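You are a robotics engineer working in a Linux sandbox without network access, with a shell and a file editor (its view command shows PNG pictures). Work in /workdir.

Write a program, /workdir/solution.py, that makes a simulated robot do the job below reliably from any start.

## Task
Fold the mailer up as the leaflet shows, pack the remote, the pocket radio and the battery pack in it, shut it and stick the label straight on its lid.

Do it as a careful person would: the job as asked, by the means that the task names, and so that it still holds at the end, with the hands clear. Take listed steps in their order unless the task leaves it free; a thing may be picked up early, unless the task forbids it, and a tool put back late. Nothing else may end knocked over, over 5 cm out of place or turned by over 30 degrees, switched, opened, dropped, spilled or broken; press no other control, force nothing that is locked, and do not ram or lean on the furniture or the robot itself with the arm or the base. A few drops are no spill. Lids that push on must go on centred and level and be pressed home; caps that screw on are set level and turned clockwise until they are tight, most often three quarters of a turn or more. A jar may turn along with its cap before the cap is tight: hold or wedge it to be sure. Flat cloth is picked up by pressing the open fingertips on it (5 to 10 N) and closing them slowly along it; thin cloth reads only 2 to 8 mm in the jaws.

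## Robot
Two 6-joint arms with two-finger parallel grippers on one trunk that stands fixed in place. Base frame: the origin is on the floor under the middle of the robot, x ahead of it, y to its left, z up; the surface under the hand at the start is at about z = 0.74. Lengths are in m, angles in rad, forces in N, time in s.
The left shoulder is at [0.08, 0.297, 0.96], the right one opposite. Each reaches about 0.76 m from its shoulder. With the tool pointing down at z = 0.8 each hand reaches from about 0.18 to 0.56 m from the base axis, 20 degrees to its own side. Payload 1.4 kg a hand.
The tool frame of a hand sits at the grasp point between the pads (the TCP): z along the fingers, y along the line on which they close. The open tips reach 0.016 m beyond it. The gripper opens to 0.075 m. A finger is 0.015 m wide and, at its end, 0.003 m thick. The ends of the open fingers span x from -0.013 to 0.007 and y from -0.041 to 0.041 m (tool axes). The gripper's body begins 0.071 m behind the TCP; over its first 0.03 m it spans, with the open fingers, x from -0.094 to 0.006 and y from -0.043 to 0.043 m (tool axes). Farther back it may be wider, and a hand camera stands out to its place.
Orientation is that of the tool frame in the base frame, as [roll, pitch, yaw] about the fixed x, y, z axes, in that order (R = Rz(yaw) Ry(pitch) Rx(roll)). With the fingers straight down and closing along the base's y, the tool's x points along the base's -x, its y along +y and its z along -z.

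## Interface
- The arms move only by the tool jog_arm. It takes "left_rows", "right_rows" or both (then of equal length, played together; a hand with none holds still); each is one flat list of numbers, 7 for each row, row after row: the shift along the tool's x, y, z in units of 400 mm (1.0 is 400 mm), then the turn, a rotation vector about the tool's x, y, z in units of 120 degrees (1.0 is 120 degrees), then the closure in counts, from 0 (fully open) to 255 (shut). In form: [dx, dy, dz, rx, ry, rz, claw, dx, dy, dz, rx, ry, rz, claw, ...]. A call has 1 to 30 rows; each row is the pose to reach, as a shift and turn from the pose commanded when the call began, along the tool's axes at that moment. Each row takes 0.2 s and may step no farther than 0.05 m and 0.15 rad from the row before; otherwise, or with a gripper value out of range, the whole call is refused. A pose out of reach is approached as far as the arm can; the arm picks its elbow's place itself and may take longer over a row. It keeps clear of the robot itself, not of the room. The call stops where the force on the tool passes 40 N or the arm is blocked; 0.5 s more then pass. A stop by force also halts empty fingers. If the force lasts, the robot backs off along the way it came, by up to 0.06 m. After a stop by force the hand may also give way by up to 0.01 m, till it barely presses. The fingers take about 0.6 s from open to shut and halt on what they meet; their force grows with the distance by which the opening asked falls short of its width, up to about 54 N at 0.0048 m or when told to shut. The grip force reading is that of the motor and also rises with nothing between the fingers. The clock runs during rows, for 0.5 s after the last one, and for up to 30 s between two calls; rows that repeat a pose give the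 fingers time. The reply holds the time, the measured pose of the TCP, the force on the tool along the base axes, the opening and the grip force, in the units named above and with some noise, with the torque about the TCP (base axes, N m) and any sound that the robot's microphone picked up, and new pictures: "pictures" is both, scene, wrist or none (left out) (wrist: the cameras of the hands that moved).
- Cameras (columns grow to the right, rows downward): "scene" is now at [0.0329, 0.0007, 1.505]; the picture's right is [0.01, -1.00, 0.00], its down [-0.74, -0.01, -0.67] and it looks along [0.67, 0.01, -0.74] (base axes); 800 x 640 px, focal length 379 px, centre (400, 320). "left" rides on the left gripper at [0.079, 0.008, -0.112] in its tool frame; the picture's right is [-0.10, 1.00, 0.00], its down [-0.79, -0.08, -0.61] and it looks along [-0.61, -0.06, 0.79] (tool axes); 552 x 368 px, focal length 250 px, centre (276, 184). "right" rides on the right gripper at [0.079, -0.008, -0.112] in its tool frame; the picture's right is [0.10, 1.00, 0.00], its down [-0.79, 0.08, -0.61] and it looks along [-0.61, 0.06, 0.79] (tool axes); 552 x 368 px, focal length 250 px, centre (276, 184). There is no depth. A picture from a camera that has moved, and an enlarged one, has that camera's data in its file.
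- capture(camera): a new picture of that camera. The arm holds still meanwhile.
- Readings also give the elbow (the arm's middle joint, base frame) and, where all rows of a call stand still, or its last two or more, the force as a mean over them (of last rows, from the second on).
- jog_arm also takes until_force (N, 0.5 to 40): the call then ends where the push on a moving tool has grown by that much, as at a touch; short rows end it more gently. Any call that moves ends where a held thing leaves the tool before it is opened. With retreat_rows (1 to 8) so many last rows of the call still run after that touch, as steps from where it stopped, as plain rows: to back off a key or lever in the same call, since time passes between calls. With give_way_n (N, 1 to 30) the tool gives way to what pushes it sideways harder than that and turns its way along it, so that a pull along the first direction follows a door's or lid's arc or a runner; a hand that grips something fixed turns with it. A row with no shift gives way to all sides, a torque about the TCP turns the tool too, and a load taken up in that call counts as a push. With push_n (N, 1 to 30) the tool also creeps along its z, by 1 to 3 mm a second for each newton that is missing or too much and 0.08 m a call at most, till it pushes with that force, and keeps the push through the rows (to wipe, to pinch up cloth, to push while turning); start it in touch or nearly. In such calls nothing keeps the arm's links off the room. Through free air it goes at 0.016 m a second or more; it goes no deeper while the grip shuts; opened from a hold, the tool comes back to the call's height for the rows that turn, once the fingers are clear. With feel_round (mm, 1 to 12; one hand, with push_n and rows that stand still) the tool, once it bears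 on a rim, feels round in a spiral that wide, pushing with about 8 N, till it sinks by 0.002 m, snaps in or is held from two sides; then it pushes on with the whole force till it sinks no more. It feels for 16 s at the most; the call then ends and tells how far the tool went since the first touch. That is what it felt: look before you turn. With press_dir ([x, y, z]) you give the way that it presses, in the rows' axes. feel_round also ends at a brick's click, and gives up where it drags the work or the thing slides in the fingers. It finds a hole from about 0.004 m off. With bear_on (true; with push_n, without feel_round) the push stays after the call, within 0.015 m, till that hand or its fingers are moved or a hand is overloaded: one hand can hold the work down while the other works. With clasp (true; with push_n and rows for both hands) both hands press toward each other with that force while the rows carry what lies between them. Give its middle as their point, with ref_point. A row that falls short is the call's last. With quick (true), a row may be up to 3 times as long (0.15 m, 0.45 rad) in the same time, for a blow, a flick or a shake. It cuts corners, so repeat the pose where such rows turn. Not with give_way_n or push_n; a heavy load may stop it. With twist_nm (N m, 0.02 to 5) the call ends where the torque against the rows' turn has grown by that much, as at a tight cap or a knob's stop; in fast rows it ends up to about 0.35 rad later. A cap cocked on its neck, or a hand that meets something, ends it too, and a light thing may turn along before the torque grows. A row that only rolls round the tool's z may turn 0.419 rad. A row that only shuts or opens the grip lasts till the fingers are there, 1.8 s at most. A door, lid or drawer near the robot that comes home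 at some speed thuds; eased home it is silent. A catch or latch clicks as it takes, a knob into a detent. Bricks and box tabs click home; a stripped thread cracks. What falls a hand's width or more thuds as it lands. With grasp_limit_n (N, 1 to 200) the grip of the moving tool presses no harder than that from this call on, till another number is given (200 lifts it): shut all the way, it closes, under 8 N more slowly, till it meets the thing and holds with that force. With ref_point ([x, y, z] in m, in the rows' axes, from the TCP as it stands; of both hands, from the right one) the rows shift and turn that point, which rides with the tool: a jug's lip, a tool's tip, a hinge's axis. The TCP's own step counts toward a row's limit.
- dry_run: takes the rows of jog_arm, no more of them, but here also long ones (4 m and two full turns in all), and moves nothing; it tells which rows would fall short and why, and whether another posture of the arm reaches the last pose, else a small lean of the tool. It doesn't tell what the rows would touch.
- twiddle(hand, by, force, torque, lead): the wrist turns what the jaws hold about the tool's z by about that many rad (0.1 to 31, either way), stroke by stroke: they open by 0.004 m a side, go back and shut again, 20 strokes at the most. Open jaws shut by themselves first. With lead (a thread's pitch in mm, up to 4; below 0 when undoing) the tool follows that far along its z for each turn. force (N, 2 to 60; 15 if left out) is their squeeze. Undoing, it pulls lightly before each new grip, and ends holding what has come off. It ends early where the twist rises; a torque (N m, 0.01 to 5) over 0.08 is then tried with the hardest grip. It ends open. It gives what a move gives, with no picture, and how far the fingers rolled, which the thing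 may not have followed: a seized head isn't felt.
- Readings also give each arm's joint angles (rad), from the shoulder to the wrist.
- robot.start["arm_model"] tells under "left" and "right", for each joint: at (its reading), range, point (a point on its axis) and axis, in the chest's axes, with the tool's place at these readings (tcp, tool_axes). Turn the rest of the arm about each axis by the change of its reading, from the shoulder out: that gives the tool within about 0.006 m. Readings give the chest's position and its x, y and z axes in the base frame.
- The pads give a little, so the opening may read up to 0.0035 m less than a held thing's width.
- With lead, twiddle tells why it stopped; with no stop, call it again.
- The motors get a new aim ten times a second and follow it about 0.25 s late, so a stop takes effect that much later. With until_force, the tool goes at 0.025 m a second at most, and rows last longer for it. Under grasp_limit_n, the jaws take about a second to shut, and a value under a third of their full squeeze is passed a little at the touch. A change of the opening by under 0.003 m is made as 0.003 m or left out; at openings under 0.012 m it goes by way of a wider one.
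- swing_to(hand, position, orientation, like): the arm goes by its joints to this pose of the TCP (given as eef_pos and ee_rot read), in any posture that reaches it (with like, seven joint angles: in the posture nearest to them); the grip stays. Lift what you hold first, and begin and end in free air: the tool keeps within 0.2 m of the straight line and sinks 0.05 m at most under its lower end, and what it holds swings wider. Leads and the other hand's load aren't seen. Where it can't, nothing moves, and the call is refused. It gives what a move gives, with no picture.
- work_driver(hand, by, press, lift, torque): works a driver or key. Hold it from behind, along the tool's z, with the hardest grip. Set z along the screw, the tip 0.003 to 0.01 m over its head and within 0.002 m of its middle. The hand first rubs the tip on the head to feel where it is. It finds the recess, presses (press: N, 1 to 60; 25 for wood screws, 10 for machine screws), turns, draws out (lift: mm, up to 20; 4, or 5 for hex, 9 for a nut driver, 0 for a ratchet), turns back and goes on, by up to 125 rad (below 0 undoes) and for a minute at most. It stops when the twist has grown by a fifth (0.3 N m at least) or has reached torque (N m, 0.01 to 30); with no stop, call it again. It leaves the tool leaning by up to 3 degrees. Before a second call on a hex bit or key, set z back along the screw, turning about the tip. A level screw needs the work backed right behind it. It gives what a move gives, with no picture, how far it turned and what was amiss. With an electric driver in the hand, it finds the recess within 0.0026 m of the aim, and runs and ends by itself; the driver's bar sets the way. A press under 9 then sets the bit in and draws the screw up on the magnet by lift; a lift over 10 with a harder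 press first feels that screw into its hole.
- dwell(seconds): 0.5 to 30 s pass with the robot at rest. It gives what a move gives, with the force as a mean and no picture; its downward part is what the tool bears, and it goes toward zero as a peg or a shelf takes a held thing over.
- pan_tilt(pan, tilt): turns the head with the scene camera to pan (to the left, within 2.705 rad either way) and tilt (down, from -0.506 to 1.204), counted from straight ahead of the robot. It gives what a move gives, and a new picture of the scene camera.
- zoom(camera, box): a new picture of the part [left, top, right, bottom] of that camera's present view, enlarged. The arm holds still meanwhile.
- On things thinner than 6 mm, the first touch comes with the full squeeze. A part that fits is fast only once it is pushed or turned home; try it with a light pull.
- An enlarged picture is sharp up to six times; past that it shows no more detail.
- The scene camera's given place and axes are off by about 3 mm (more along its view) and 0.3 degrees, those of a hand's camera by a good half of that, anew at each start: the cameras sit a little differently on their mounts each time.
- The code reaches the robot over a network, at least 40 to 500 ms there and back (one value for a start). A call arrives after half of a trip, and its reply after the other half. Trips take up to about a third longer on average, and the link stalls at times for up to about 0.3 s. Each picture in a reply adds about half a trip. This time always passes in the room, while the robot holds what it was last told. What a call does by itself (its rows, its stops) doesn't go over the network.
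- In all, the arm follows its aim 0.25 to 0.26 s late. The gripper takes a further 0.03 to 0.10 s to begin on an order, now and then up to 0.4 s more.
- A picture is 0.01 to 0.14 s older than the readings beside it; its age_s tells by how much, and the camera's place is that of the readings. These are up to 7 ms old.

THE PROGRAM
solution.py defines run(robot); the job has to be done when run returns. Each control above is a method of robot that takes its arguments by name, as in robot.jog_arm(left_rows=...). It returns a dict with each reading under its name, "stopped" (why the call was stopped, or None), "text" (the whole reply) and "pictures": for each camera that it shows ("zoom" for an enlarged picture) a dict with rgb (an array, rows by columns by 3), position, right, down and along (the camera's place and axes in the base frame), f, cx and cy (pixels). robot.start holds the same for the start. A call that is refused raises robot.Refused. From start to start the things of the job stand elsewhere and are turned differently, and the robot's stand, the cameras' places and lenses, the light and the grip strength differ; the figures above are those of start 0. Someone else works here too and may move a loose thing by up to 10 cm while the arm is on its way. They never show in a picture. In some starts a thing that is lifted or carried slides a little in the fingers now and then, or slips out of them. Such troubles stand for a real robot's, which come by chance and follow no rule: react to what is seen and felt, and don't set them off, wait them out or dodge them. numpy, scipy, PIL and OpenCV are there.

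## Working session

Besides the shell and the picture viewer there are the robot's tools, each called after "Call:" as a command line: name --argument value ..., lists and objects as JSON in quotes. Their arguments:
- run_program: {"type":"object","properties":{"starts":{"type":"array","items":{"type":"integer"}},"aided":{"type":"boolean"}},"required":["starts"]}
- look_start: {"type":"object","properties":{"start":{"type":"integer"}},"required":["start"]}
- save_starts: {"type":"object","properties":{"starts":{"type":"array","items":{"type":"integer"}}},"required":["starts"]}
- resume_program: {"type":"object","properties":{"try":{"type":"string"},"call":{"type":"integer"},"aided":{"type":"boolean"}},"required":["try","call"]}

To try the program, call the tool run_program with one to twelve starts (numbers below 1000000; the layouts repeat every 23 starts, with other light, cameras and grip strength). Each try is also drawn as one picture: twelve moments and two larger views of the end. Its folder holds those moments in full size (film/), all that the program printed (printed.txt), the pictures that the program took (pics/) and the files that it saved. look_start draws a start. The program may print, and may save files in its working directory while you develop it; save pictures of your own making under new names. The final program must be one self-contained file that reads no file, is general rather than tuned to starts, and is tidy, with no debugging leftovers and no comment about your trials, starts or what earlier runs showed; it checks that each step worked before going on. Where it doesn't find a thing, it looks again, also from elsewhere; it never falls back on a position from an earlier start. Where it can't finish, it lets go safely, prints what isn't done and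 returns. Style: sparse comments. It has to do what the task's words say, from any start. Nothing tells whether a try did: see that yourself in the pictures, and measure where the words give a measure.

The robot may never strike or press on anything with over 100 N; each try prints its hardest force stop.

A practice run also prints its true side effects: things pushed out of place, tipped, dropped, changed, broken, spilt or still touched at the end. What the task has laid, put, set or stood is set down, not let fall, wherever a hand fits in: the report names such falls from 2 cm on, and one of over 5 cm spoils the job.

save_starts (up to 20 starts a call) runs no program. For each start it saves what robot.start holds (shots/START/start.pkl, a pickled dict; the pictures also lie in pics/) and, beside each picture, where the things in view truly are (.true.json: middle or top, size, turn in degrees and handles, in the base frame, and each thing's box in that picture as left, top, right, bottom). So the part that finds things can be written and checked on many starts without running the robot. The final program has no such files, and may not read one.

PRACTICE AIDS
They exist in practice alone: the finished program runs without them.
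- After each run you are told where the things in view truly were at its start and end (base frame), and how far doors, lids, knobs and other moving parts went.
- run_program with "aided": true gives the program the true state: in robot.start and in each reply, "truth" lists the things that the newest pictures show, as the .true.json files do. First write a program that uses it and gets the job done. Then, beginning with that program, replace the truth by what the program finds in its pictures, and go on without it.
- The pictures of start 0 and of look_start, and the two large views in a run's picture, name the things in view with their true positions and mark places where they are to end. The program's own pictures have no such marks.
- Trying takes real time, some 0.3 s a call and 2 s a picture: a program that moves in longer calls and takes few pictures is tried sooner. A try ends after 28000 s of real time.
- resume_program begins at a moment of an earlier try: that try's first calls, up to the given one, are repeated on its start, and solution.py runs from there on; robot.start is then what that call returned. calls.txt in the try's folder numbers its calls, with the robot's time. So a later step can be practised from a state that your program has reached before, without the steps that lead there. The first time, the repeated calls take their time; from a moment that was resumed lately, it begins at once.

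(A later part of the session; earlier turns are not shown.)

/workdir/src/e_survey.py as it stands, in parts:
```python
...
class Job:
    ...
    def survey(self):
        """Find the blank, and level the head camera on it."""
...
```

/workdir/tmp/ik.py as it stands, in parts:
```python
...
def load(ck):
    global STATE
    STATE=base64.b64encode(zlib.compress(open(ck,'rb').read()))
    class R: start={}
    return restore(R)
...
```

```bash
cd /workdir; cat src/x_dev.py; cat tmp/fake.py; cat tmp/fk.sh tmp/pr.sh; ls tmp | head -200
```

```text
import pickle as _pickle
from PIL import Image as _Image
def save(name, obj):
    _pickle.dump(obj, open(name + '.pkl', 'wb'))
def savepic(name, pic):
    _Image.fromarray(pic['rgb'] if isinstance(pic, dict) else pic).save(name + '.png')
np.set_printoptions(precision=4, suppress=True, linewidth=160)
import base64 as _b64, zlib as _zlib
def checkpoint(job, name):
    bot = job.bot
    def plain(o):
        return {k: v for k, v in o.__dict__.items() if k not in ('robot', 'bot', 'left', 'right', 'arms', 'chain', 'reply', 'head', 'arm', 'view')}
    save('ck_' + name, dict(job=plain(job), bot=plain(bot), arms=[plain(a) for a in bot.arms], chains=[a.chain.__dict__ for a in bot.arms],
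                            head={k: v for k, v in bot.head.__dict__.items() if k not in ('rgb', 'tints')}, calls=bot.calls))
    print('CHECKPOINT', name, 'call', bot.calls, 'clock', bot.reply.get('clock'))
def restore(robot):
    d = _pickle.loads(_zlib.decompress(_b64.b64decode(STATE)))
    def make(cls, dd):
        o = cls.__new__(cls); o.__dict__.update(dd); return o
    job = make(Job, d['job']); bot = job.bot = make(Robot, d['bot']); bot.robot = robot
    bot.arms = tuple(make(Arm, a) for a in d['arms']); bot.left, bot.right = job.left, job.right = bot.arms
    for a, c in zip(bot.arms, d['chains']): a.chain = make(Chain, c)
    bot.head = make(View, d['head']); bot.reply = robot.start
    return job
def truth(reply):
    return {t['name'].replace('mailer ', ''): t for t in reply.get('truth', [])}
def tell(job, reply=None):
    T = truth(reply or job.bot.reply)
    m = T.get('mailer')
    print('   TRUE', m and (m['centre'], m['yaw'], m['tilt']), {n: t['now'] for n, t in T.items() if t.get('now')})
_shots = []
def snap(job, name, size=0.2):
    v = job.bot.overview(apply(job.B, [[x, y, z] for x in (-size, size) for y in (-0.12, 0.15) for z in (0, 0.15)]), 0.0)
    print('SNAP', len(_shots), name); tell(job)
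    im = v.rgb.copy(); cv2.putText(im, f'{len(_shots)} {name}', (8, 28), 0, 0.9, (255, 255, 0), 2)
    _shots.append(cv2.resize(im, (450, 360), interpolation=cv2.INTER_AREA))
    S = _shots + [0 * _shots[0]] * (-len(_shots) % 3)
    savepic('sheet', np.vstack([np.hstack(S[i:i + 3]) for i in range(0, len(S), 3)]))
    save(f'snap{len(_shots) - 1}', dict(view={k: x for k, x in v.__dict__.items() if k != 'tints'}, truth=job.bot.reply.get('truth'), B=job.B,
         arms=[dict(q=a.q, gap=a.gap) for a in job.bot.arms]))
    return v
def st(job, tag=''):
    r = job.bot.reply
    print(tag, *[f"{a.hand[0]} tip {job.tip_of(a).round(1)} aim {(apply(inv(job.B) @ a.aim, [0, 0, TIP]) * 1e3).round(1)} F {a.force} gap {a.gap}" for a in job.bot.arms], r['stopped'] or '',
          [l for l in r['text'].split('\n') if 'sound' in l or 'heard' in l or 'click' in l] or '')
def wsnap(job, arm, name, box=None):
    if box: v = job.bot.call('zoom', camera=arm.hand, box=box)['pictures']['zoom']['rgb']
    else: v = job.bot.hand_view(arm).rgb
    print('SNAP', len(_shots), name); tell(job)
    im = np.zeros((360, 450, 3), np.uint8); im[:300] = cv2.resize(v, (450, 300), interpolation=cv2.INTER_AREA)
    cv2.putText(im, f'{len(_shots)} {name}', (8, 340), 0, 0.9, (255, 255, 0), 2)
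    _shots.append(im)
    S = _shots + [0 * _shots[0]] * (-len(_shots) % 3)
    savepic('sheet', np.vstack([np.hstack(S[i:i + 3]) for i in range(0, len(S), 3)]))
def s1(job, a, tag=''):
    r = job.bot.reply; T = truth(r); m = T.get('mailer')
    print(tag, a.hand[0], job.tip_of(a).round(1), 'aim', (apply(inv(job.B) @ a.aim, [0, 0, TIP]) * 1e3).round(1), 'F', a.force, m and (m['centre'], m['yaw'], m['tilt']), {n: t['now'] for n, t in T.items() if t.get('now')})
def true_B(reply):
    T = truth(reply); m = T.get('mailer')
    if not m: return None
    yaw = rad(m['yaw'])
    return flat_pose(m['centre'][0], m['centre'][1], yaw)
def follow(job):
    """move job.B by what the truth has moved since the first call"""
    now = true_B(job.bot.reply)
    if now is None: return
    if not hasattr(job, 'B_link'): job.B_link = job.B @ inv(now)
    job.B = job.B_link @ now
def finger_pose(job, T, gap, toward):
    """shift T so that the pad on the `toward` (box frame) side has its tip where the shut tip was"""
    s = np.sign(T[:3, 1] @ (job.B[:3, :3] @ vec(*toward)))
    return shifted(T, -s * gap / 2 * T[:3, 1])
_log = []
_call = Robot.call
def _logged(self, name, **args):
    r = _call(self, name, **args)
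    if 'left_eef_pos' in r:
        _log.append(dict(n=self.calls, name=name, clock=r.get('clock'), truth=r.get('truth'), stopped=r['stopped'], text=r['text'][-200:],
                         **{a.hand: dict(q=a.q, order=a.order, aim_q=a.aim_q, lead=a.lead, F=a.force, M=r.get(a.hand + '_ft_torque'), gap=a.gap, grip=r[a.hand + '_gripper_force']) for a in self.arms}))
        save('log', _log)
    return r
Robot.call = _logged
def angles_of(reply):
    short = lambda n: ''.join(w[0] for w in n.split()[:-1]) + '_' + n.split()[-1] if ' ' in n else n
    return {short(n): t['now'] for n, t in truth(reply).items() if abs(t.get('now', 0)) > 0.15}
def say(job, a, tag, point=(0, 0, TIP)):
    r = job.bot.reply; m = truth(r).get('mailer'); at = lambda T: (apply(inv(job.B) @ T, point) * 1e3).round(1)
    print(job.bot.calls, tag, a.hand[0], at(a.now), 'aim', at(a.aim), 'F', (a.force @ job.B[:3, :3]).round(1), m and (*m['centre'][:2], m['yaw'], m['tilt']), angles_of(r), r['stopped'] or '')
def look(job, name, p=(0, 50, 60), s=0.2):
    c = vec(*p) / 1000
    v = job.bot.overview(apply(job.B, [c + s * vec(a, b, 0) for a in (-1, 1) for b in (-1, 1)]), 0.0)
    im = v.rgb.copy(); cv2.putText(im, f'{len(_shots)} {name}', (8, 28), 0, 0.9, (255, 255, 0), 2)
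    save(f'snap{len(_shots)}', dict(view={k: x for k, x in v.__dict__.items() if k != 'tints'}, truth=job.bot.reply.get('truth'), B=job.B,
         arms=[dict(q=a.q, gap=a.gap) for a in job.bot.arms]))
    _shots.append(cv2.resize(im, (450, 360), interpolation=cv2.INTER_AREA))
    S = _shots + [0 * _shots[0]] * (-len(_shots) % 3)
    savepic('sheet', np.vstack([np.hstack(S[i:i + 3]) for i in range(0, len(S), 3)]))
    print(job.bot.calls, 'LOOK', len(_shots) - 1, name, angles_of(job.bot.reply))
def closeup(job, arm, name, point, half=46):
    uv = View(dict(rgb=np.zeros((368, 552, 3)), f=250, cx=276, cy=184, right=[1, 0, 0], down=[0, 1, 0], along=[0, 0, 1], position=[0, 0, 0])).project(vec(*point), arm.camera)
    box = [int(uv[0] - half), int(uv[1] - half * 2 / 3), int(uv[0] + half), int(uv[1] + half * 2 / 3)]
    v = job.bot.call('zoom', camera=arm.hand, box=box)['pictures']['zoom']['rgb']
    im = np.zeros((360, 450, 3), np.uint8); im[:300] = np.clip(cv2.resize(v, (450, 300), interpolation=cv2.INTER_AREA) * 1.5, 0, 255)
    cv2.putText(im, f'{len(_shots)} {name}', (8, 340), 0, 0.8, (255, 255, 0), 2); _shots.append(im)
    S = _shots + [0 * _shots[0]] * (-len(_shots) % 3)
    savepic('sheet', np.vstack([np.hstack(S[i:i + 3]) for i in range(0, len(S), 3)]))
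NAMES={'front wall':'front','back wall':'back','lid':'lid','tuck flap':'flap'}
for _s,_S in (('left','L'),('right','R')):
    for _a,_b in (('front ear','fear'),('back ear','bear'),('lid wing','wing'),('outer wall','outer'),('wall top','top'),('inner wall','inner')): NAMES[_s+' '+_a]=_b+_S
def angles_of(reply):
    return {NAMES[n]:round(t['now']) for n,t in truth(reply).items() if n in NAMES and abs(t.get('now',0))>1.5}
def setup(robot):
    global job,bot,L,R,W
    job=restore(robot)
    bot,L,R=job.bot,job.left,job.right
    W=job.way
    if not getattr(job,'things',None):
        job.things={n:(pose(rot([0,0,rad(a)]),c),vec(*s)/2) for n,c,s,a in (('feeder',(0.622,-0.303,0.777),(0.12,0.118,0.075),-107),
           ('remote',(0.586,0.256,0.748),(0.135,0.04,0.016),99),('radio',(0.322,0.414,0.749),(0.092,0.054,0.018),83),('battery',(0.488,0.218,0.748),(0.048,0.046,0.016),-44))}
    sync()
def sync(**fake):
    follow(job)
    job.angles.update(fake)
    for n,t in truth(bot.reply).items():
        if n in NAMES and 'now' in t: job.angles[NAMES[n]]=t['now']
def _look(job,**expected):
    job.angles.update(expected)
    look(job,' '.join(expected),(0,40,60),0.22); sync()
if not hasattr(Job,'look'): Job.look=_look
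def explain(job,name,arm,option,room,slack,balls,states,skip,avoid):
    names=['table','stand','far','right']+list(job.things)+[n for n in PANELS if n not in skip for _ in range(1+n.startswith('wing'))]
    worst=[]
    for k,state in enumerate(states or [None]*len(balls)):
        for n,b in zip(names,blocks(job,state,skip)):
            g=gap_to_blocks(balls[k],[b])-ROOM; worst.append((g.min(),n,k,g.argmin()))
    if avoid is not None:
        g=gap_to_balls(balls,avoid)-0.012; k,i=np.unravel_index(g.argmin(),g.shape); worst.append((g.min(),'arm',k,i))
    seen={}
    for g,n,k,i in sorted(worst):
        if g<0.004 and n not in seen: seen[n]='%s:%.0f@%d/%s'%(n,g*1e3,k,'arm%d'%i if i<10 else 'body%d'%(i-10) if i<10+len(BODY_BALLS) else 'fin%d'%((i-10-len(BODY_BALLS))%len(FINGER_BALLS)))
    print('  choose',name,arm.hand,option,'room %.0f slack %.2f'%(room*1e3,slack),*list(seen.values())[:4])
"""kinematic dry run of solution.py:  python3 tmp/fake.py"""
import sys,os,pickle,numpy as np
src=open('/workdir/solution.py').read()
os.makedirs('/tmp/fake',exist_ok=True); os.chdir('/tmp/fake')
G={}; exec(src,G); globals().update({k:v for k,v in G.items() if not k.startswith('__')})
class Refused(Exception): pass
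class Fake:
    Refused=Refused
    def __init__(s):
        s.start={}; j=restore(s); s.job=j
        s.order={a.hand:a.order.copy() for a in j.bot.arms}; s.q={a.hand:a.q.copy() for a in j.bot.arms}; s.claw={a.hand:a.claw for a in j.bot.arms}
        s.arms={a.hand:a for a in j.bot.arms}; s.t=0; s.n=j.bot.calls; s.log=[]; s.start=s.reply(0)
    def reply(s,dt,pics=()):
        s.t+=dt+0.3; r=dict(clock=s.t,stopped=None,text='',pictures={})
        for h in HANDS:
            T=s.arms[h].chain.frames(s.q[h])[0]
            r[h+'_eef_pos']=T[:3,3].tolist(); r[h+'_ee_rot']=Rotation.from_matrix(T[:3,:3]).as_euler('xyz').tolist()
            r[h+'_joint angles']=np.insert(s.q[h],2,0).tolist(); r[h+'_finger_gap']=round(0.075*(1-s.claw[h]/255),4); r[h+'_wrist_force']=[0,0,0]; r[h+'_gripper_force']=0
        for k in ('scene','zoom','left','right'):
            r['pictures'][k]=dict(rgb=np.zeros((640,800,3),np.uint8),f=379,cx=400,cy=320,position=[0.03,0,1.5],right=[0,-1,0],down=[-.74,0,-.67],along=[.67,0,-.74])
        return r
    def check(s):
        out=[]
        for h in HANDS:
            a=s.arms[h]; T=a.true(s.q[h]); z=min(apply(T,x)[:,2].min() for x in hand_hulls(0.075*(1-s.claw[h]/255))[1:2]+hand_hulls(0.075*(1-s.claw[h]/255))[3:])
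            r=a.chain.range; out+=[(z-TABLE)*1e3,np.minimum(s.q[h]-r[:,0],r[:,1]-s.q[h]).min()]
        A,B=(s.arms[h].balls(s.q[h],0.075*(1-s.claw[h]/255)) for h in HANDS); out+=[1e3*gap_to_balls(A,B).min(),1e3*min(gap_to_blocks(A,FIXED[1:]).min(),gap_to_blocks(B,FIXED[1:]).min())]
        s.log.append((s.n,dict(s.q),dict(s.claw)))
        return out
    def jog_arm(s,**k):
        s.n+=1; rows={h:np.reshape(k[h+'_rows'],(-1,7)) for h in HANDS if h+'_rows' in k}; n=len(next(iter(rows.values()))); assert n<=30
        O=dict(s.order); C=[]
        for i in range(n):
            for h,r in rows.items():
                T=O[h]@pose(rot(r[i,3:6]*rad(120)),r[i,:3]*0.4); d,a=apart(T,s.order[h])
                if d>0.05 or a>0.15: print('   FAKE refused step',h,i,d,a)
                s.order[h]=T; s.q[h],m=s.arms[h].chain.solve(T,s.q[h]); s.claw[h]=r[i,6]
                if m>0.002: print('   FAKE miss',h,i,m)
            C.append(s.check())
        c=np.min(C,0); bad=min(c[0],c[2])<-75 or min(c[1],c[3])<0.02 or c[4:].min()<2
        if bad or '-v' in sys.argv: print('   call',s.n,'rows',n,'zbody L %.0f R %.0f  jmargin L %.2f R %.2f'%(c[0],c[2],c[1],c[3]),'clear',c[4:].round(0),'<<<<<<' if bad else '')
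        return s.reply(0.2*n+0.5)
    def swing_to(s,hand,position,orientation,like):
        s.n+=1; s.order[hand]=pose(Rotation.from_euler('xyz',orientation).as_matrix(),position); q0=s.q[hand]; q1=np.array(like)[Chain.JOINTS]; C=[]
        for t in np.linspace(0,1,12): s.q[hand]=q0+(q1-q0)*t; C.append(s.check())
        print('   call',s.n,'swing',np.min(C,0).round(2)); return s.reply(2)
    def __getattr__(s,name):
        if name.startswith('_'): raise AttributeError
        def f(**k): s.n+=1; return s.reply(k.get('seconds',0))
        return f
f=Fake()
try: G['run'](f)
finally: print('sim time',f.t); pickle.dump(f.log,open('log.pkl','wb'))
#!/bin/bash
# build, dry-run with the gap checks disabled, build again
python3 build.py "$@" >/dev/null; sed -i -E "s/if not 0\.[0-9]+ < arm\.gap < [0-9.]+:/if False:/" solution.py
python3 tmp/fake.py 2>&1 | grep -E "${SHOW:-NOTHING}|<<<|FAKE|Error|Trouble|choose|sim time|go |, line"|cut -c1-150; python3 build.py "$@"
#!/bin/bash
# print a run's log without the settled panels
cut -c1-420 runs/$1*/printed.txt | grep -v "^  ! .*held thing" | sed -E "s/'(front|back|[fb]ear[LR]|outer[LR])': (89|90|91),? ?//g; ${2:+s/'(top|inner)[LR]': [0-9]+,? ?//g;} s/'//g; s/; the commanded pose.*//" | sed -E "s/[fb]ear[LR]: [0-9]+,? ?//g" | cut -c1-230
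all.png
bounds.pkl
cal1.pkl
cal1.py
cal2.py
cal3.py
cal4.py
e1.py
e10.py
e11.py
e12.py
e13.py
e14.py
e15.py
e16.py
e17.py
e18.py
e18b.py
e19.py
e19b.py
e2.py
e20.py
e20b.py
e21.py
e21b.py
e22.py
e22b.py
e23.py
e23b.py
e24.py
e24b.py
e25.py
e25b.py
e26.py
e27.py
e28.py
e29.py
e3.py
e30.py
e31.py
e32.py
e33.py
e34.py
e35.py
e36.py
e37.py
e38.py
e4.py
e5.py
e6.py
e7.py
e8.py
e9.py
fake.py
fitc.py
fitc2.py
fitc3.py
fk.sh
g.py
ik.py
k.py
lg.py
lg2.py
lg3.py
lib.py
lib1.py
o1.txt
o2.txt
o3.txt
o4.txt
piv.py
pr.sh
reach.py
rect.png
rect.py
src_v1
sum.py
t1.py
t10.py
t11.py
t12.py
t13.py
t14.py
t15.py
t2.py
t3.py
t4.py
t40.py
t5.py
t50.py
t6.py
t60.py
t61.py
t62.py
t7.py
t8.py
t9.py
v.png
v2.png
```

```bash
cd /workdir; for e in 28 29 30 31 32 33 34 35 36 37 38; do echo "== e$e"; cat tmp/e$e.py; done | cut -c1-220
```

```text
== e28
def run(robot):
    setup(robot)
    go(job,R,rest_pose(R))
    clamp(job,L)
    for k in ('fear','bear'): fold_ear(job,R,k)
    go(job,R,rest_pose(R)); unclamp(job,L); go(job,L,rest_pose(L)); job.look(); checkpoint(job,'earsR')
    clamp(job,R)
    for k in ('fear','bear'): fold_ear(job,L,k)
    checkpoint(job,'earsL')
    stand_back(job,L); checkpoint(job,'stood')
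    raise_side(job,L); checkpoint(job,'outerL')
    roll_side(job,L); checkpoint(job,'sideL')
== e29
def run(robot):
    setup(robot)
    raise_side(job,L); checkpoint(job,'outerL')
    roll_side(job,L); checkpoint(job,'sideL')
== e30
def run(robot):
    setup(robot)
    raise_front(job,L); checkpoint(job,'front')
    overfold_back(job); checkpoint(job,'walls')
    go(job,R,rest_pose(R))
    clamp(job,L); lean_back(job,R,'back',66,1)
    for k in ('fear','bear'): fold_ear(job,R,k)
    go(job,R,rest_pose(R)); unclamp(job,L); go(job,L,rest_pose(L)); job.look(); checkpoint(job,'earsR')
    clamp(job,R)
    for k in ('fear','bear'): fold_ear(job,L,k)
    checkpoint(job,'earsL')
    crease_side(job,L); checkpoint(job,'creasedL')
    stand_back(job,L); checkpoint(job,'stood')
    latch_side(job,L); checkpoint(job,'sideL')
== e31
def run(robot):
    setup(robot)
    arm=L; place=(-15,20)
    def aim(gap,z,fx,fz):
        return arm.pressing(side_pose(job,arm,(104.7-1000*gap,0,z),0,gap,*place), job.way(-fx,0,-fz)), claw_for(gap)
    for gap,z,fz in ((0.034,22,6),(0.028,20,6),(0.023,18,6),(0.019,17,6),(0.016,16,6),(0.013,15,6),(0.0100,14,6)):
        bot.move({arm:aim(gap,z,0,fz)},speed=0.04,rest=2)
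        say(job,arm,f'gap {gap} {arm.gap} {bot.reply["left_gripper_force"]}')
    checkpoint(job,'g10')
    bot.wait(3); say(job,arm,'wait')
    look(job,'squeezed',(-80,0,40),0.08)
    bot.move({arm:aim(0.010,8,0,14)},speed=0.04,rest=2)
    say(job,arm,f'down {arm.gap} {bot.reply["left_gripper_force"]}')
    for gap in (0.014,0.02,0.03):
        bot.move({arm:aim(gap,14,0,0)},speed=0.04,rest=2)
        say(job,arm,f'gap {gap} {arm.gap} {bot.reply["left_gripper_force"]}')
    look(job,'open',(-80,0,40),0.08)
== e32
def run(robot):
    setup(robot)
    arm=L; place=(-15,20)
    bot.wait(2)
    bot.move({arm: (side_pose(job, arm, (87, 0, 12), 0, 0.026, *place), claw_for(0.026)), R: R.pressing(R.held,-15*UP)}, speed=0.05)
    bot.move({arm: side_pose(job, arm, (87, 0, 95), 0, 0.026, *place)})
    job.look(topL=80,innerL=100,outerL=90,back=90)
    bot.move({arm:(side_pose(job,arm,(98,0,80),0,0,*place),SHUT)})
    bot.move({arm:[side_pose(job,arm,(98,0,71),0,0,*place), arm.pressing(side_pose(job,arm,(98,0,68),0,0,*place),-3*UP)]},speed=0.05); say(job,arm,'touch')
    bot.move({arm:arm.pressing(side_pose(job,arm,(98,0,68),0,0,*place),-18*UP)},speed=0.05,rest=8); say(job,arm,'press')
    bot.move({arm:[side_pose(job,arm,(98,0,70),0,0,*place),side_pose(job,arm,(98,0,90),0,0,*place)]}); say(job,arm,'off')
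    lean_back(job,L,'lid',-45,4)
    go(job,L,rest_pose(L)); unclamp(job,R); go(job,R,rest_pose(R)); job.look(); checkpoint(job,'sideL')
    clamp(job,L)
    crease_side(job,R); checkpoint(job,'creasedR')
    latch_side(job,R); checkpoint(job,'sideR')
    fold_wing(job,R); checkpoint(job,'wingR')
== e33
def run(robot):
    setup(robot)
    job.angles['lid']=-18
    tip=lambda a,x=70: inward(job,R,job.on('lid',x,215,-3,lid=a),170,50,45)
    go(job,R,tip(-28,170),SHUT); bot.move({R:[tip(-28),tip(0),tip(22)]},speed=0.1,rest=10); say(job,R,'up'); bot.move({R:[tip(-15),tip(-15,170)]}); job.look(lid=0)
    go(job,R,rest_pose(R)); carry(job,L,flat_pose(0.36,0,-np.pi/2)); unclamp(job,L); go(job,L,rest_pose(L)); job.look(); checkpoint(job,'free')
    crease_lid(job); checkpoint(job,'creased')
    pinch_wings(job); checkpoint(job,'wings')
== e34
def run(robot):
    setup(robot)
    clamp(job,R,42); fold_wing(job,L); unclamp(job,R); go(job,R,rest_pose(R)); job.look()
    clamp(job,L,42); twist(job,R,'flap',(30,282),(-135,-120,-150),100); fold_wing(job,R); unclamp(job,L)
    go(job,L,rest_pose(L)); go(job,R,rest_pose(R)); job.look(); checkpoint(job,'open')
    if min(job.angles['wingL'],job.angles['wingR'])<80: return
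    shut_lid(job,R); bot.wait(10); job.look(); checkpoint(job,'shut')
== e35
def run(robot):
    job=Job(robot); bot=job.bot
    job.survey()
    out=dict(B=job.B, fix=bot.head_fix, start_truth=robot.start.get('truth'), views={})
    def keep(name,v):
        out['views'][name]=dict(view={k:x for k,x in v.__dict__.items() if k!='tints'}, truth=bot.reply.get('truth'), arms=[dict(q=a.q,gap=a.gap) for a in bot.arms]); savepic(name,v.rgb); save('survey',out)
    keep('all',bot.overview())
    keep('leftside',bot.overview(np.array([[x,y,TABLE] for x in (0.24,0.76) for y in (0.02,0.62)]),0))
    keep('rightside',bot.overview(np.array([[x,y,z] for x in (0.28,0.72) for y in (-0.1,-0.58) for z in (0.74,0.82)]),0))
    T=truth(bot.reply)
    if 'label' in T:
        c=np.array(T['label']['centre']); keep('label',bot.overview(np.array([c+[x,y,z] for x in (-0.08,0.08) for y in (-0.08,0.08) for z in (-0.07,0)]),0))
    keep('leaflet',bot.overview(np.array([[0.8,y,z] for y in (-0.33,0.33) for z in (0.74,1.05)]),0))
== e36
def grip(F,gam,pitch,flip,back=0):
    a=90+gam; al=heading(a,90-pitch); side=vec(-sin(a),cos(a),0)
    pt=vec(np.clip(gam/45,-1,1)*0.02,-0.043,0)
    return F@tool_at(pt-back*al,al,flip*side)
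def lab(tag,p,s=0.1):
    look(job,tag,apply(inv(job.B),p)*1000,s); t=truth(bot.reply).get('label'); print(tag,t,R.gap,R.force,(R.tip).round(4))
def run(robot):
    setup(robot)
    go(job,R,rest_pose(R))
    F=pose(rot([0,0,rad(-107)]),(.594+.003,-.294+.001,.815))
    o=(20,25,1)
    go(job,R,grip(F,*o,0.045),claw_for(0.03)); lab('before',F[:3,3])
    bot.move({R:grip(F,*o)},speed=0.06); bot.settle({R:grip(F,*o)}); lab('at',F[:3,3])
    bot.grip({R:SHUT}); lab('shut',F[:3,3]); checkpoint(job,'tab')
    for d in ((0,0,.01),(0,0,.03),(0,-.01,.06),(0,-.01,.11)):
        bot.move({R:grip(F@pose(p=d),*o)},speed=0.05); lab(str(d),F[:3,3]+[0,0,d[2]/2],0.11)
    G=job.B@pose(p=(0.02,0,0.07+0.10))
    bot.move({R:grip(G,20,30,1)},speed=0.1); lab('over',G[:3,3],0.14); checkpoint(job,'over')
    T=tool_at(G[:3,3]+[-0.01,0.2,0.0],heading(-90,65),UP)
    go(job,L,T,OPEN); v=bot.hand_view(L); savepic('side',v.rgb); wsnap(job,R,'wrist')
== e37
def lab(tag):
    look(job,tag,(20,0,75),0.1); t=truth(bot.reply).get('label',{}); m=truth(bot.reply).get('mailer',{}); print(tag,[t.get(k) for k in ('centre','yaw','tilt','foot_top_z')],m.get('centre'),m.get('yaw'),R.gap,R.force,job.
def run(robot):
    setup(robot)
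    go(job,L,rest_pose(L))
    lay_label(job,(20,1),25); checkpoint(job,'laid')
    rub_label(job)
    go(job,L,rest_pose(L)); go(job,R,rest_pose(R)); lab('end')
== e38
def lab(tag,F=None):
    look(job,tag,(20,0,75) if F is None else apply(inv(job.B),F[:3,3])*1000,0.1); t=truth(bot.reply).get('label',{}); m=truth(bot.reply).get('mailer',{}); print(tag,[t.get(k) for k in ('centre','yaw','tilt','foot_top_z')
def run(robot):
    setup(robot)
    go(job,R,rest_pose(R))
    F=pose(rot([0,0,rad(-107)]),(.594+.003,-.294+.001,.815))
    grip,taking,laying=label_grip(job,F)
    take_label(job,F,grip,50); checkpoint(job,'taken')
    lay_label(job,grip,laying); checkpoint(job,'laid')
    rub_label(job)
    go(job,L,rest_pose(L)); go(job,R,rest_pose(R)); lab('end')
```

```bash
cd /workdir; cat tmp/lib.py tmp/t61.py; ls runs | tr '\n' ' '; tmp/pr.sh 047 1 | tail -50
```

```text
import glob,pickle,sys,time
exec(''.join(open(f).read() for f in sorted(glob.glob('/workdir/src/[a-w]_*.py'))))
np.set_printoptions(precision=4,suppress=True,linewidth=170)
def mk(cls,d):
    o=cls.__new__(cls); o.__dict__.update(d); return o
def sheet(ims,cols,size,name='/workdir/tmp/v.png'):
    S=[cv2.resize(np.ascontiguousarray(i),size,interpolation=cv2.INTER_AREA) for i in ims]; S=[s if s.ndim==3 else np.dstack([s]*3) for s in S]; S+=[0*S[0]]*(-len(S)%cols)
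    cv2.imwrite(name,np.vstack([np.hstack(S[i:i+cols]) for i in range(0,len(S),cols)])[...,::-1])
exec(open('/workdir/tmp/lib.py').read())
ck=pickle.load(open('runs/047_start5/ck_shut.pkl','rb'))
arms=[mk(Arm,a) for a in ck['arms']]
for a,c in zip(arms,ck['chains']): a.chain=mk(Chain,c)
ims=[]
for s in range(12):
    d=pickle.load(open(f'runs/048_start{s}/survey.pkl','rb'))
    T={t['name'].replace('pocket ',''):t for w in d['views'].values() for t in w['truth'] or []}
    out=[]
    def get(k):
        w=d['views'][k]; v=mk(View,w['view'])
        for a,b in zip(arms,w['arms']): a.q,a.gap=b['q'],b['gap']
        return v,robot_mask(v,arms)
    v,m=get('all'); t0=time.time()
    lo,hi=find_table(v,m); lf=find_leaflet(v); B=find_blank(v,m)
    off=d['B'][:2,3]-T['mailer']['centre'][:2]
    print(s,'table',lo,hi,'leaflet',lf and (lf[0][:2,3]-0.1*lf[0][:2,0],round(np.degrees(yaw_of(lf[0]))),lf[1][1].round(2)),'off',off*1e3, (B[:2,3]-d['B'][:2,3])*1e3)
    for k,names in (('all',SIZES),('leftside',list(SIZES)[:3]),('label',['label'])):
        v,m=get(k); out=[]
        for n in names:
            F=find_thing(v,m,n,lo,np.minimum(hi,[0.8,1]),0.815 if n=='label' else TABLE)
            t=T[n]; out.append(None if F is None else '%5.1f %5.1f %5.1f'%(*((F[:2,3]-t['centre'][:2]-off)*1e3),wrap(np.degrees(yaw_of(F))-t['yaw'],90 if n[0]=='b' else 180)))
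        print('   ',k[:3],*out,sep=' | ')
    if s in (0,1,8):
        v,m=get('all'); ims+=[(127+127*looks_like(v,n)).astype(np.uint8)[150:550] for n in ('table','card','remote','label')]
print(time.time()-t0)
sheet(ims,4,(400,200))
002_start0 003_start0 004_start0 005_start5 005_start7 006_start5 007_start5 008_start5 009_start5 010_start5 011_start5 012_start5 013_start5 014_start5 015_start5 016_start5 017_start5 018_start5 019_start5 020_start5 021_start5 022_start5 023_start5 024_start5 025_start5 026_start5 027_start5 028_start5 029_start5 030_start5 031_start5 032_start5 033_start5 034_start5 035_start5 036_start5 037_start5 038_start5 039_start5 040_start5 041_start5 042_start5 043_start5 044_start5 045_start5 046_start5 047_start5 048_start0 048_start1 048_start10 048_start11 048_start2 048_start3 048_start4 048_start5 048_start6 048_start7 048_start8 048_start9 049_start5 050_start5 250 clamped 0.0022 r [ 17.7 -65.4  11.6] aim [ 20. -64.  10.] F [0.9 0.8 5.6] (0.391, 0.0, -91.0, 0) {} 
  choose a fold of the lid left [-28, -1] room 26 slack 0.40
254 wingL held 0.0019 l [-120.4   61.6  139.2] aim [-120.    60.6  140.5] F [ 0.4  2.7 -0.3] (0.392, 0.0, -91.0, 1) {lid: 2} 
255 wingL 116.0 l [-78.2  37.  139.5] aim [-80.2  37.4 140.2] F [-4.  -1.1 -0.5] (0.392, 0.001, -91.0, 1) {wingL: 116, } 
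  choose a wing left [55, 180] room 10 slack 0.22
262 pinch 90 0.0467 l [-93.4  44.9 138.5] aim [-92.  46. 140.] F [-1.5  1.4 -1.4] (0.392, 0.001, -91.0, 0) {wingL: 94, } 
263 pinch 130 0.0386 l [-69.6  51.4 137.4] aim [-66.3  50.7 140. ] F [-2.2 -2.5  0.9] (0.393, 0.0, -92.0, 0) {wingL: 126, } 
264 pinch 160 0.0216 l [-64.1  62.7 137.7] aim [-54.4  59.2 140. ] F [-4.3 -3.   1.5] (0.394, 0.0, -92.0, 0) {wingL: 148, } 
268 LOOK 0 wingL {wingL: 87, lid: 3}
273 LOOK 1  {wingL: 87, lid: 2, }
277 clamped 0.0022 l [-19.4 -64.   11. ] aim [-20. -64.  10.] F [1.2 2.2 2.2] (0.396, 0.0, -92.0, 0) {wingL: 87} 
  choose a fold of the lid right [-135, 1] room 39 slack 0.27
281 flap held 0.0019 r [ 30.5  56.7 217. ] aim [ 30.   57.7 219.4] F [0.2 1.9 1. ] (0.396, 0.0, -92.0, 0) {flap: -2, lid: 3, } 
  ! 282 jog_arm [the left forearm leant on something, up to 9 N]
282 flap 82.0 r [ 34.3  41.4 204.2] aim [ 30.   34.9 194.7] F [-1.   3.3  5.1] (0.397, -0.002, -93.0, 4) {flap: 85, lid: -4, back: 88, } 
  ! 283 dwell [the left forearm leant on something, up to 7 N]
  ! 284 jog_arm [the left forearm leant on something, up to 6 N]
  choose a fold of the lid right [-160, 1] room 8 slack 0.35
289 wingR held 0.0019 r [120.   62.5 138.7] aim [120.   62.9 140.5] F [ 0.5  3.2 -0.1] (0.399, -0.002, -93.0, 2) {} 
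290 wingR 118.0 r [ 83.3  41.  139.5] aim [ 79.3  39.1 140.4] F [ 5.7  0.9 -0.9] (0.399, -0.002, -93.0, 2) {wingR: 118, flap: 43, } 
  choose a wing right [55, 180] room 9 slack 0.14
297 pinch 90 0.0467 r [ 93.   44.7 137.9] aim [ 92.  46. 140.] F [ 2.   2.7 -0.7] (0.4, -0.002, -92.0, 3) {wingR: 99, flap: 43} 
298 pinch 130 0.0386 r [ 68.4  49.6 137.1] aim [ 66.3  50.7 140. ] F [ 1.9 -2.4  1.3] (0.4, -0.002, -92.0, 2) {wingR: 131, lid: -2, flap: 43, } 
299 pinch 160 0.0216 r [ 57.9  59.4 136.8] aim [ 54.4  59.2 140. ] F [ 2.8 -2.5  0.8] (0.401, -0.001, -92.0, 1) {wingR: 155, lid: -2, flap: 43, } 
303 LOOK 2 wingR {wingR: 91, }
310 LOOK 3  {wingR: 91, }
CHECKPOINT open call 310 clock None
  choose the lid right [30, 0] room 16 slack 0.28
312 tuck 0 60 0.0378 r [  3.6  43.9 206.3] aim [  6.2  42.6 197.8] F [-3.2  4.3  4.9] (0.404, -0.002, -92.0, 0) {flap: 63, lid: 6, wingR: 91, wingL: 87, } 
313 tuck 0 75 0.0408 r [  4.1  34.7 190.9] aim [ 11.6  35.7 175.6] F [ 2.2 -3.   3.8] (0.404, -0.002, -92.0, 0) {flap: 82, lid: 10, wingR: 91, wingL: 87, } 
314 tuck 0 90 0.044 r [  5.2  24.  174.5] aim [ 15.7  30.9 156.8] F [-1.3 -2.   5.9] (0.404, -0.002, -92.0, 0) {flap: 98, lid: 17, wingR: 91, wingL: 87, } 
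315 tuck 0 105 0.044 r [  5.4  19.9 161.8] aim [ 16.3  30.5 145.5] F [-4.4  4.8  6.9] (0.404, -0.002, -92.0, 0) {flap: 114, lid: 22, wingR: 91, wingL: 87, } 
316 tuck 5 116 0.0413 r [  6.6   4.8 147.2] aim [ 17.2  15.9 133.9] F [-1.6  0.2  4.7] (0.406, -0.003, -92.0, 0) {flap: 115, lid: 29, wingR: 91, wingL: 87, } 
317 tuck 20 116 0.0416 r [  5.4 -12.1 133.8] aim [ 20.8 -20.7 117.7] F [-3.1  2.   5.7] (0.406, -0.003, -92.0, 0) {flap: 114, lid: 40, wingR: 91, wingL: 87, } 
318 tuck 35 116 0.0418 r [  6.6 -25.9 115.3] aim [ 24.6 -36.7  98.8] F [-2.4  2.2  3.6] (0.406, -0.003, -92.0, 0) {flap: 112, lid: 53, wingR: 91, wingL: 88, } 
319 tuck 50 116 0.0451 r [  8.2 -33.6 101.7] aim [ 27.3 -46.2  76.5] F [-1.3  0.4  8.8] (0.409, -0.006, -92.0, 0) {flap: 103, lid: 62, wingR: 91, wingL: 88, } 
320 tuck 62 116 0.0491 r [  1.3 -25.5  97. ] aim [ 28.8 -48.5  57.5] F [ 2.2 -1.5 13.3] (0.421, 0.0, -91.0, 0) {flap: 102, lid: 62, wingR: 91, wingL: 88, } 
321 tuck 70 114 0.0497 r [ 14.  -33.2  60.5] aim [ 29.4 -48.3  45. ] F [-2.2  1.3  0.4] (0.423, -0.011, -90.0, 0) {flap: 93, lid: 86, wingR: 91, wingL: 89, } 
322 LOOK 4 in {flap: 93, lid: 86, wingR: 91, wingL: 89, }
CHECKPOINT in call 322 clock None
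323 shut 72 0.0599 r [ 11.  -62.4  63.2] aim [ 12.6 -62.2  64. ] F [ 0.9  0.1 -2. ] (0.409, -0.011, -91.0, 0) {flap: 93, lid: 86, wingR: 91, wingL: 89, } 
324 shut 80 0.0721 r [ 10.6 -67.8  56.4] aim [ 16.  -75.2  48.8] F [ 0.9 -0.8  4.1] (0.409, -0.011, -91.0, 0) {flap: 91, lid: 89, wingR: 91, wingL: 89, } 
325 shut 88 0.0718 r [  7.4 -66.1  53.4] aim [ 19.2 -80.8  36.8] F [ 3.  -4.   8.4] (0.412, -0.009, -91.0, 0) {flap: 88, lid: 92, wingR: 91, wingL: 89, } 
326 shut 91 0.0721 r [  5.8 -65.9  52.1] aim [ 32.9 -94.   18.2] F [ 2.1 -2.5 12.3] (0.413, -0.007, -91.0, 0) {flap: 88, lid: 92, wingR: 91, wingL: 89, } 
327 waited r [  5.7 -65.8  52.1] aim [ 32.9 -94.   18.2] F [ 2.7 -3.6 15.6] (0.413, -0.007, -91.0, 0) {flap: 88, lid: 92, wingR: 91, wingL: 89, } 
329 LOOK 5 lid flap {flap: 88, lid: 92, wingR: 91, wingL: 89, }
331 LOOK 6  {flap: 88, lid: 92, wingR: 91, wingL: 89, }
CHECKPOINT shut call 331 clock None
```

```bash
cd /workdir; tmp/pr.sh 029 | head -40; ls shots | head -30; ls shots/0; python3 - <<'E'
import pickle
d=pickle.load(open('runs/048_start5/survey.pkl','rb'))
print(d.keys(), d['views'].keys())
for t in d['views']['all']['truth']: print(t)
for t in d['views']['leftside']['truth']: print(t['name'],end=', ')
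E
```

```text
slide {left: array([-0.16 , -0.04 ,  0.003]), right: array([ 0.18 , -0.02 ,  0.003])} 4 [ 0.39 -0.04] -90.0
24 down l [-159.7  -43.7    1.8] aim [-162.9  -41.9   -6.2] F [ 1.1 -0.4  8.7] (0.365, -0.052, -82.0, 0) {} 
24 down r [178.3 -23.6   2.6] aim [179.7 -25.8  -5.7] F [-0.1 -2.   7.4] (0.365, -0.052, -82.0, 0) {} 
25 slid l [-173.8    6.8    2.4] aim [-175.8   20.5   -5.7] F [-0.2 -3.2  3.8] (0.379, -0.042, -87.0, 0) {} 
   lag [ 0.2949 -1.8914  0.5586]
25 slid r [166.  -24.5   2.6] aim [156.  -29.6  -5.5] F [ 2.1 -0.8  4.5] (0.379, -0.042, -87.0, 0) {} 
   lag [ 2.5194 -1.1453  0.3954]
27 LOOK 0  {}
slide {left: array([-0.14 , -0.06 ,  0.003]), right: array([ 0.2  , -0.02 ,  0.003])} 3 [ 0.39 -0.04] -90.0
30 down l [-140.5  -62.2    2.1] aim [-142.9  -62.4   -6.7] F [-1.5 -2.4  7. ] (0.379, -0.042, -87.0, 0) {} 
30 down r [201.4 -23.6   2.7] aim [200.  -25.8  -5.6] F [ 0.2 -5.2  8.4] (0.379, -0.042, -87.0, 0) {} 
31 slid l [-145.6  -44.7    2.4] aim [-147.4  -30.8   -5.5] F [-1.3 -4.5  3.2] (0.384, -0.041, -89.0, 0) {} 
   lag [ 1.0101 -1.8741  0.6137]
31 slid r [197.2 -25.1   2.7] aim [193.5 -40.   -6.1] F [0.9 2.8 6.4] (0.384, -0.041, -89.0, 0) {} 
   lag [ 1.9972 -0.7246  0.3063]
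33 LOOK 1  {}
CHECKPOINT placed call 33 clock None
  choose the front wall left [20, 92, 36] room 10 slack 0.41
38 above r [ 37.4 -97.   10.3] aim [ 36.7 -96.5  11.5] F [-1.3  1.4  0.7] (0.384, -0.041, -89.0, 0) {} 
38 waiting l [-110.9 -105.9   13.8] aim [-106.7  -99.8   12.1] F [-8.8 -6.7 15.8] (0.384, -0.041, -89.0, 0) {} 
39 pressed r [  38.  -104.2    1.2] aim [  65.7 -136.3  -24.2] F [ 1.6  2.9 21.1] (0.384, -0.041, -89.0, 0) {} 
40 squeezed 0.0556 r [  39.1 -108.3    0.6] aim [  65.7 -136.3  -24.2] F [ 1.1 -3.4 22.2] (0.38, -0.041, -89.0, 0) {} 
41 lifted 0.0351 r [  40.3 -100.2    8.9] aim [  55.8 -114.2  -15.8] F [-0.3  1.5 15.8] (0.377, -0.041, -89.0, 0) {} 
42 taken 0.0027 l [-89.6 -45.   48.7] aim [-90.  -46.   48.1] F [-0.8 -0.5 -0.4] (0.374, -0.043, -90.0, 0) {} 
43 opened l [-89.6 -45.   48.7] aim [-90.  -46.   48.1] F [ 0.   0.2 -0.3] (0.373, -0.043, -91.0, 0) {} 
44 stroke l [-89.5 -26.1  79.5] aim [-90.3 -26.5  78.6] F [-0.  -1.6 -1.5] (0.373, -0.043, -91.0, 0) {} 
44 holder r [  41.1 -125.    11.8] aim [  60.8 -133.1  -19.1] F [ 1.4 -3.6 21.6] (0.373, -0.043, -91.0, 0) {} 
48 LOOK 2 front {}
CHECKPOINT creased call 48 clock None
0
1
10
11
2
3
4
5
6
7
8
9
pics
start.pkl
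dict_keys(['B', 'fix', 'start_truth', 'views']) dict_keys(['all', 'leftside', 'rightside', 'label', 'leaflet'])
{'name': 'mailer', 'centre': [0.365, -0.052, 0.741], 'size': [0.206, 0.128, 0.003], 'yaw': -82.0, 'tilt': 0, 'foot_top_z': [0.74, 0.743]}
{'name': 'remote', 'centre': [0.586, 0.256, 0.748], 'size': [0.135, 0.04, 0.016], 'yaw': 99.0, 'tilt': 0, 'foot_top_z': [0.74, 0.755]}
{'name': 'mailer inside', 'top': [0.369, -0.051, 0.743], 'size': [0.162, 0.101], 'yaw': -82.0}
{'name': 'pocket radio', 'centre': [0.322, 0.414, 0.749], 'size': [0.092, 0.054, 0.018], 'yaw': 83.0, 'tilt': 0, 'foot_top_z': [0.74, 0.758]}
{'name': 'battery pack', 'centre': [0.488, 0.218, 0.748], 'size': [0.048, 0.046, 0.016], 'yaw': -44.0, 'tilt': 0, 'foot_top_z': [0.74, 0.756]}
{'name': 'label', 'centre': [0.594, -0.294, 0.815], 'size': [0.076, 0.114, 0.0], 'yaw': -107.0, 'tilt': 0, 'foot_top_z': [0.814, 0.816]}
{'name': 'mailer right front ear', 'centre': [0.289, -0.192, 0.741], 'handles': [[0.296, -0.215, 0.741]], 'moves': 'turns', 'axis': [-0.99, -0.14, 0.0], 'pivot': [0.283, -0.164, 0.741], 'now': -0.0, 'shut_open': [90.0, 0.0]}
{'name': 'mailer right inner wall', 'centre': [0.394, -0.257, 0.741], 'handles': [[0.398, -0.281, 0.741]], 'moves': 'turns', 'axis': [-0.99, -0.14, 0.0], 'pivot': [0.39, -0.225, 0.741], 'now': 0.0, 'shut_open': [90.0, 0.0]}
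{'name': 'mailer right wall top', 'centre': [0.389, -0.222, 0.741], 'moves': 'turns', 'axis': [-0.99, -0.14, 0.0], 'pivot': [0.389, -0.218, 0.741], 'now': 0.0, 'shut_open': [90.0, 0.0]}
{'name': 'mailer right outer wall', 'centre': [0.384, -0.186, 0.741], 'moves': 'turns', 'axis': [-0.99, -0.14, 0.0], 'pivot': [0.38, -0.154, 0.741], 'now': 0.0, 'shut_open': [90.0, 0.0]}
{'name': 'mailer left inner wall', 'centre': [0.336, 0.154, 0.741], 'handles': [[0.332, 0.178, 0.741]], 'moves': 'turns', 'axis': [0.99, 0.14, 0.0], 'pivot': [0.34, 0.122, 0.741], 'now': 0.0, 'shut_open': [90.0, 0.0]}
{'name': 'mailer front wall', 'centre': [0.27, -0.065, 0.741], 'moves': 'turns', 'axis': [-0.14, 0.99, 0.0], 'pivot': [0.302, -0.061, 0.741], 'now': 0.0, 'shut_open': [90.0, 0.0]}
{'name': 'mailer right back ear', 'centre': [0.477, -0.166, 0.741], 'handles': [[0.477, -0.189, 0.741]], 'moves': 'turns', 'axis': [-0.99, -0.14, 0.0], 'pivot': [0.475, -0.137, 0.741], 'now': 0.0, 'shut_open': [90.0, 0.0]}
mailer, remote, mailer inside, pocket radio, battery pack, label, mailer right front ear, mailer right inner wall, mailer right wall top, mailer right outer wall, mailer left inner wall, mailer front wall, mailer right back ear, 
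```

```bash
cd /workdir; cat runs/*/printed.txt | grep -E "^  ! " | sed -E "s/^  ! [0-9]+ //; s/[0-9]+(\.[0-9]+)?/N/g" | cut -c1-260 | sort | uniq -c | sort -rn | head -30; ls runs/050_start5 runs/050_start5/pics | head -40; df -h /workdir | tail -1; python3 - <<'E'
import pickle,glob
S=set()
for f in glob.glob('runs/*/log.pkl'):
    try:
        for l in pickle.load(open(f,'rb')): S.add(l['stopped'])
    except Exception as e: pass
print(S)
E
```

```text
     20 jog_arm ['stops so far: N, the hardest at N N']
      9 jog_arm ['stops so far: N']
      9 jog_arm ['right hand out of reach, approached as far as the arm can: row N (row N: the arm would meet the other arm; short by N m and N rad)']
      7 jog_arm ['stopped in row N (left hand): the held thing left the tool; the commanded pose is now the measured one']
      6 jog_arm ['stops so far: N, the hardest at N N', 'stopped in row N (left hand): the force on the tool passed its limit at N N (the readings are from after the stop); the commanded pose is now the measured one']
      5 jog_arm ["right hand out of reach, approached as far as the arm can: row N (row N: the arm would meet the robot's body; short by N m and N rad)"]
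      5 capture ['taken']
      4 jog_arm ['the left forearm leant on something, up to N N']
      4 jog_arm ['left hand out of reach, approached as far as the arm can: row N (row N: joint N at its end (N is at the shoulder); short by N m and N rad)', 'stops so far: N, the hardest at N N']
      3 jog_arm ['stopped in row N (right hand): the held thing left the tool; the commanded pose is now the measured one']
      3 jog_arm ['stopped in row N (right hand): the force on the tool passed its limit at N N (the readings are from after the stop); the commanded pose is now the measured one']
      3 jog_arm ['stopped in row N (left hand): the force on the tool passed its limit at N N (the readings are from after the stop); the commanded pose is now the measured one']
      3 jog_arm ['left hand out of reach, approached as far as the arm can: row N (row N: the arm would meet the other arm; short by N m and N rad)', 'stops so far: N']
      2 dwell ['the left forearm leant on something, up to N N']
      2 dwell ['heard: click, click']
      1 jog_arm ['left hand out of reach, approached as far as the arm can: row N (row N: the arm would meet the other arm; short by N m and N rad)']
      1 jog_arm ['heard: click, click']
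      1 jog_arm ["left hand out of reach, approached as far as the arm can: row N (row N: the arm would meet the robot's body; short by N m and N rad)", 'stops so far: N, the hardest at N N']
      1 jog_arm ["left hand out of reach, approached as far as the arm can: row N (row N: the arm would meet the robot's body; short by N m and N rad)", 'stops so far: N']
      1 jog_arm ["left hand out of reach, approached as far as the arm can: row N (row N: the arm would meet the robot's body; short by N m and N rad)", 'stops so far: N', "stopped in row N (left hand): the arm was blocked (hand on the robot's body); the commanded pos
      1 dwell ['stops so far: N, the hardest at N N']
runs/050_start5:
calls.txt
ck_hover.pkl
ck_laid.pkl
ck_taken.pkl
film
film.png
log.pkl
pics
printed.txt
sheet.png
snap0.pkl
snap11.pkl
snap13.pkl
snap15.pkl
snap17.pkl
snap19.pkl
snap2.pkl
snap20.pkl
snap21.pkl
snap22.pkl
snap23.pkl
snap24.pkl
snap25.pkl
snap26.pkl
snap27.pkl
snap5.pkl
snap7.pkl
snap9.pkl
solution.py

runs/050_start5/pics:
396_zoom.json
396_zoom.png
399_zoom.json
399_zoom.png
400_right.json
400_right.png
402_zoom.json
402_zoom.png
/dev/vda        252G  2.3G   79G   3% /
{None, 'stopped in row 3 (right hand): the held thing left the tool; the commanded pose is now the measured one', 'stopped in row 4 (left hand): the held thing left the tool; the commanded pose is now the measured one', 'stopped in row 6 (right hand): the force on the tool passed its limit at 40 N (the readings are from after the stop); the commanded pose is now the measured one', 'stopped in row 3 (left hand): the held thing left the tool; the commanded pose is now the measured one', 'stopped in row 3 (right hand): the force on the tool passed its limit at 40 N (the readings are from after the stop); the commanded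 pose is now the measured one', 'stopped in row 2 (left hand): the held thing left the tool; the commanded pose is now the measured one', 'stopped in row 1 (right hand): the force on the tool passed its limit at 40 N (the readings are from after the stop); the commanded pose is now the measured one', 'stopped in row 2 (right hand): the held thing left the tool; the commanded pose is now the measured one', 'stopped in row 2 (left hand): the force on the tool passed its limit at 40 N (the readings are from after the stop); the commanded pose is now the measured one'}
```

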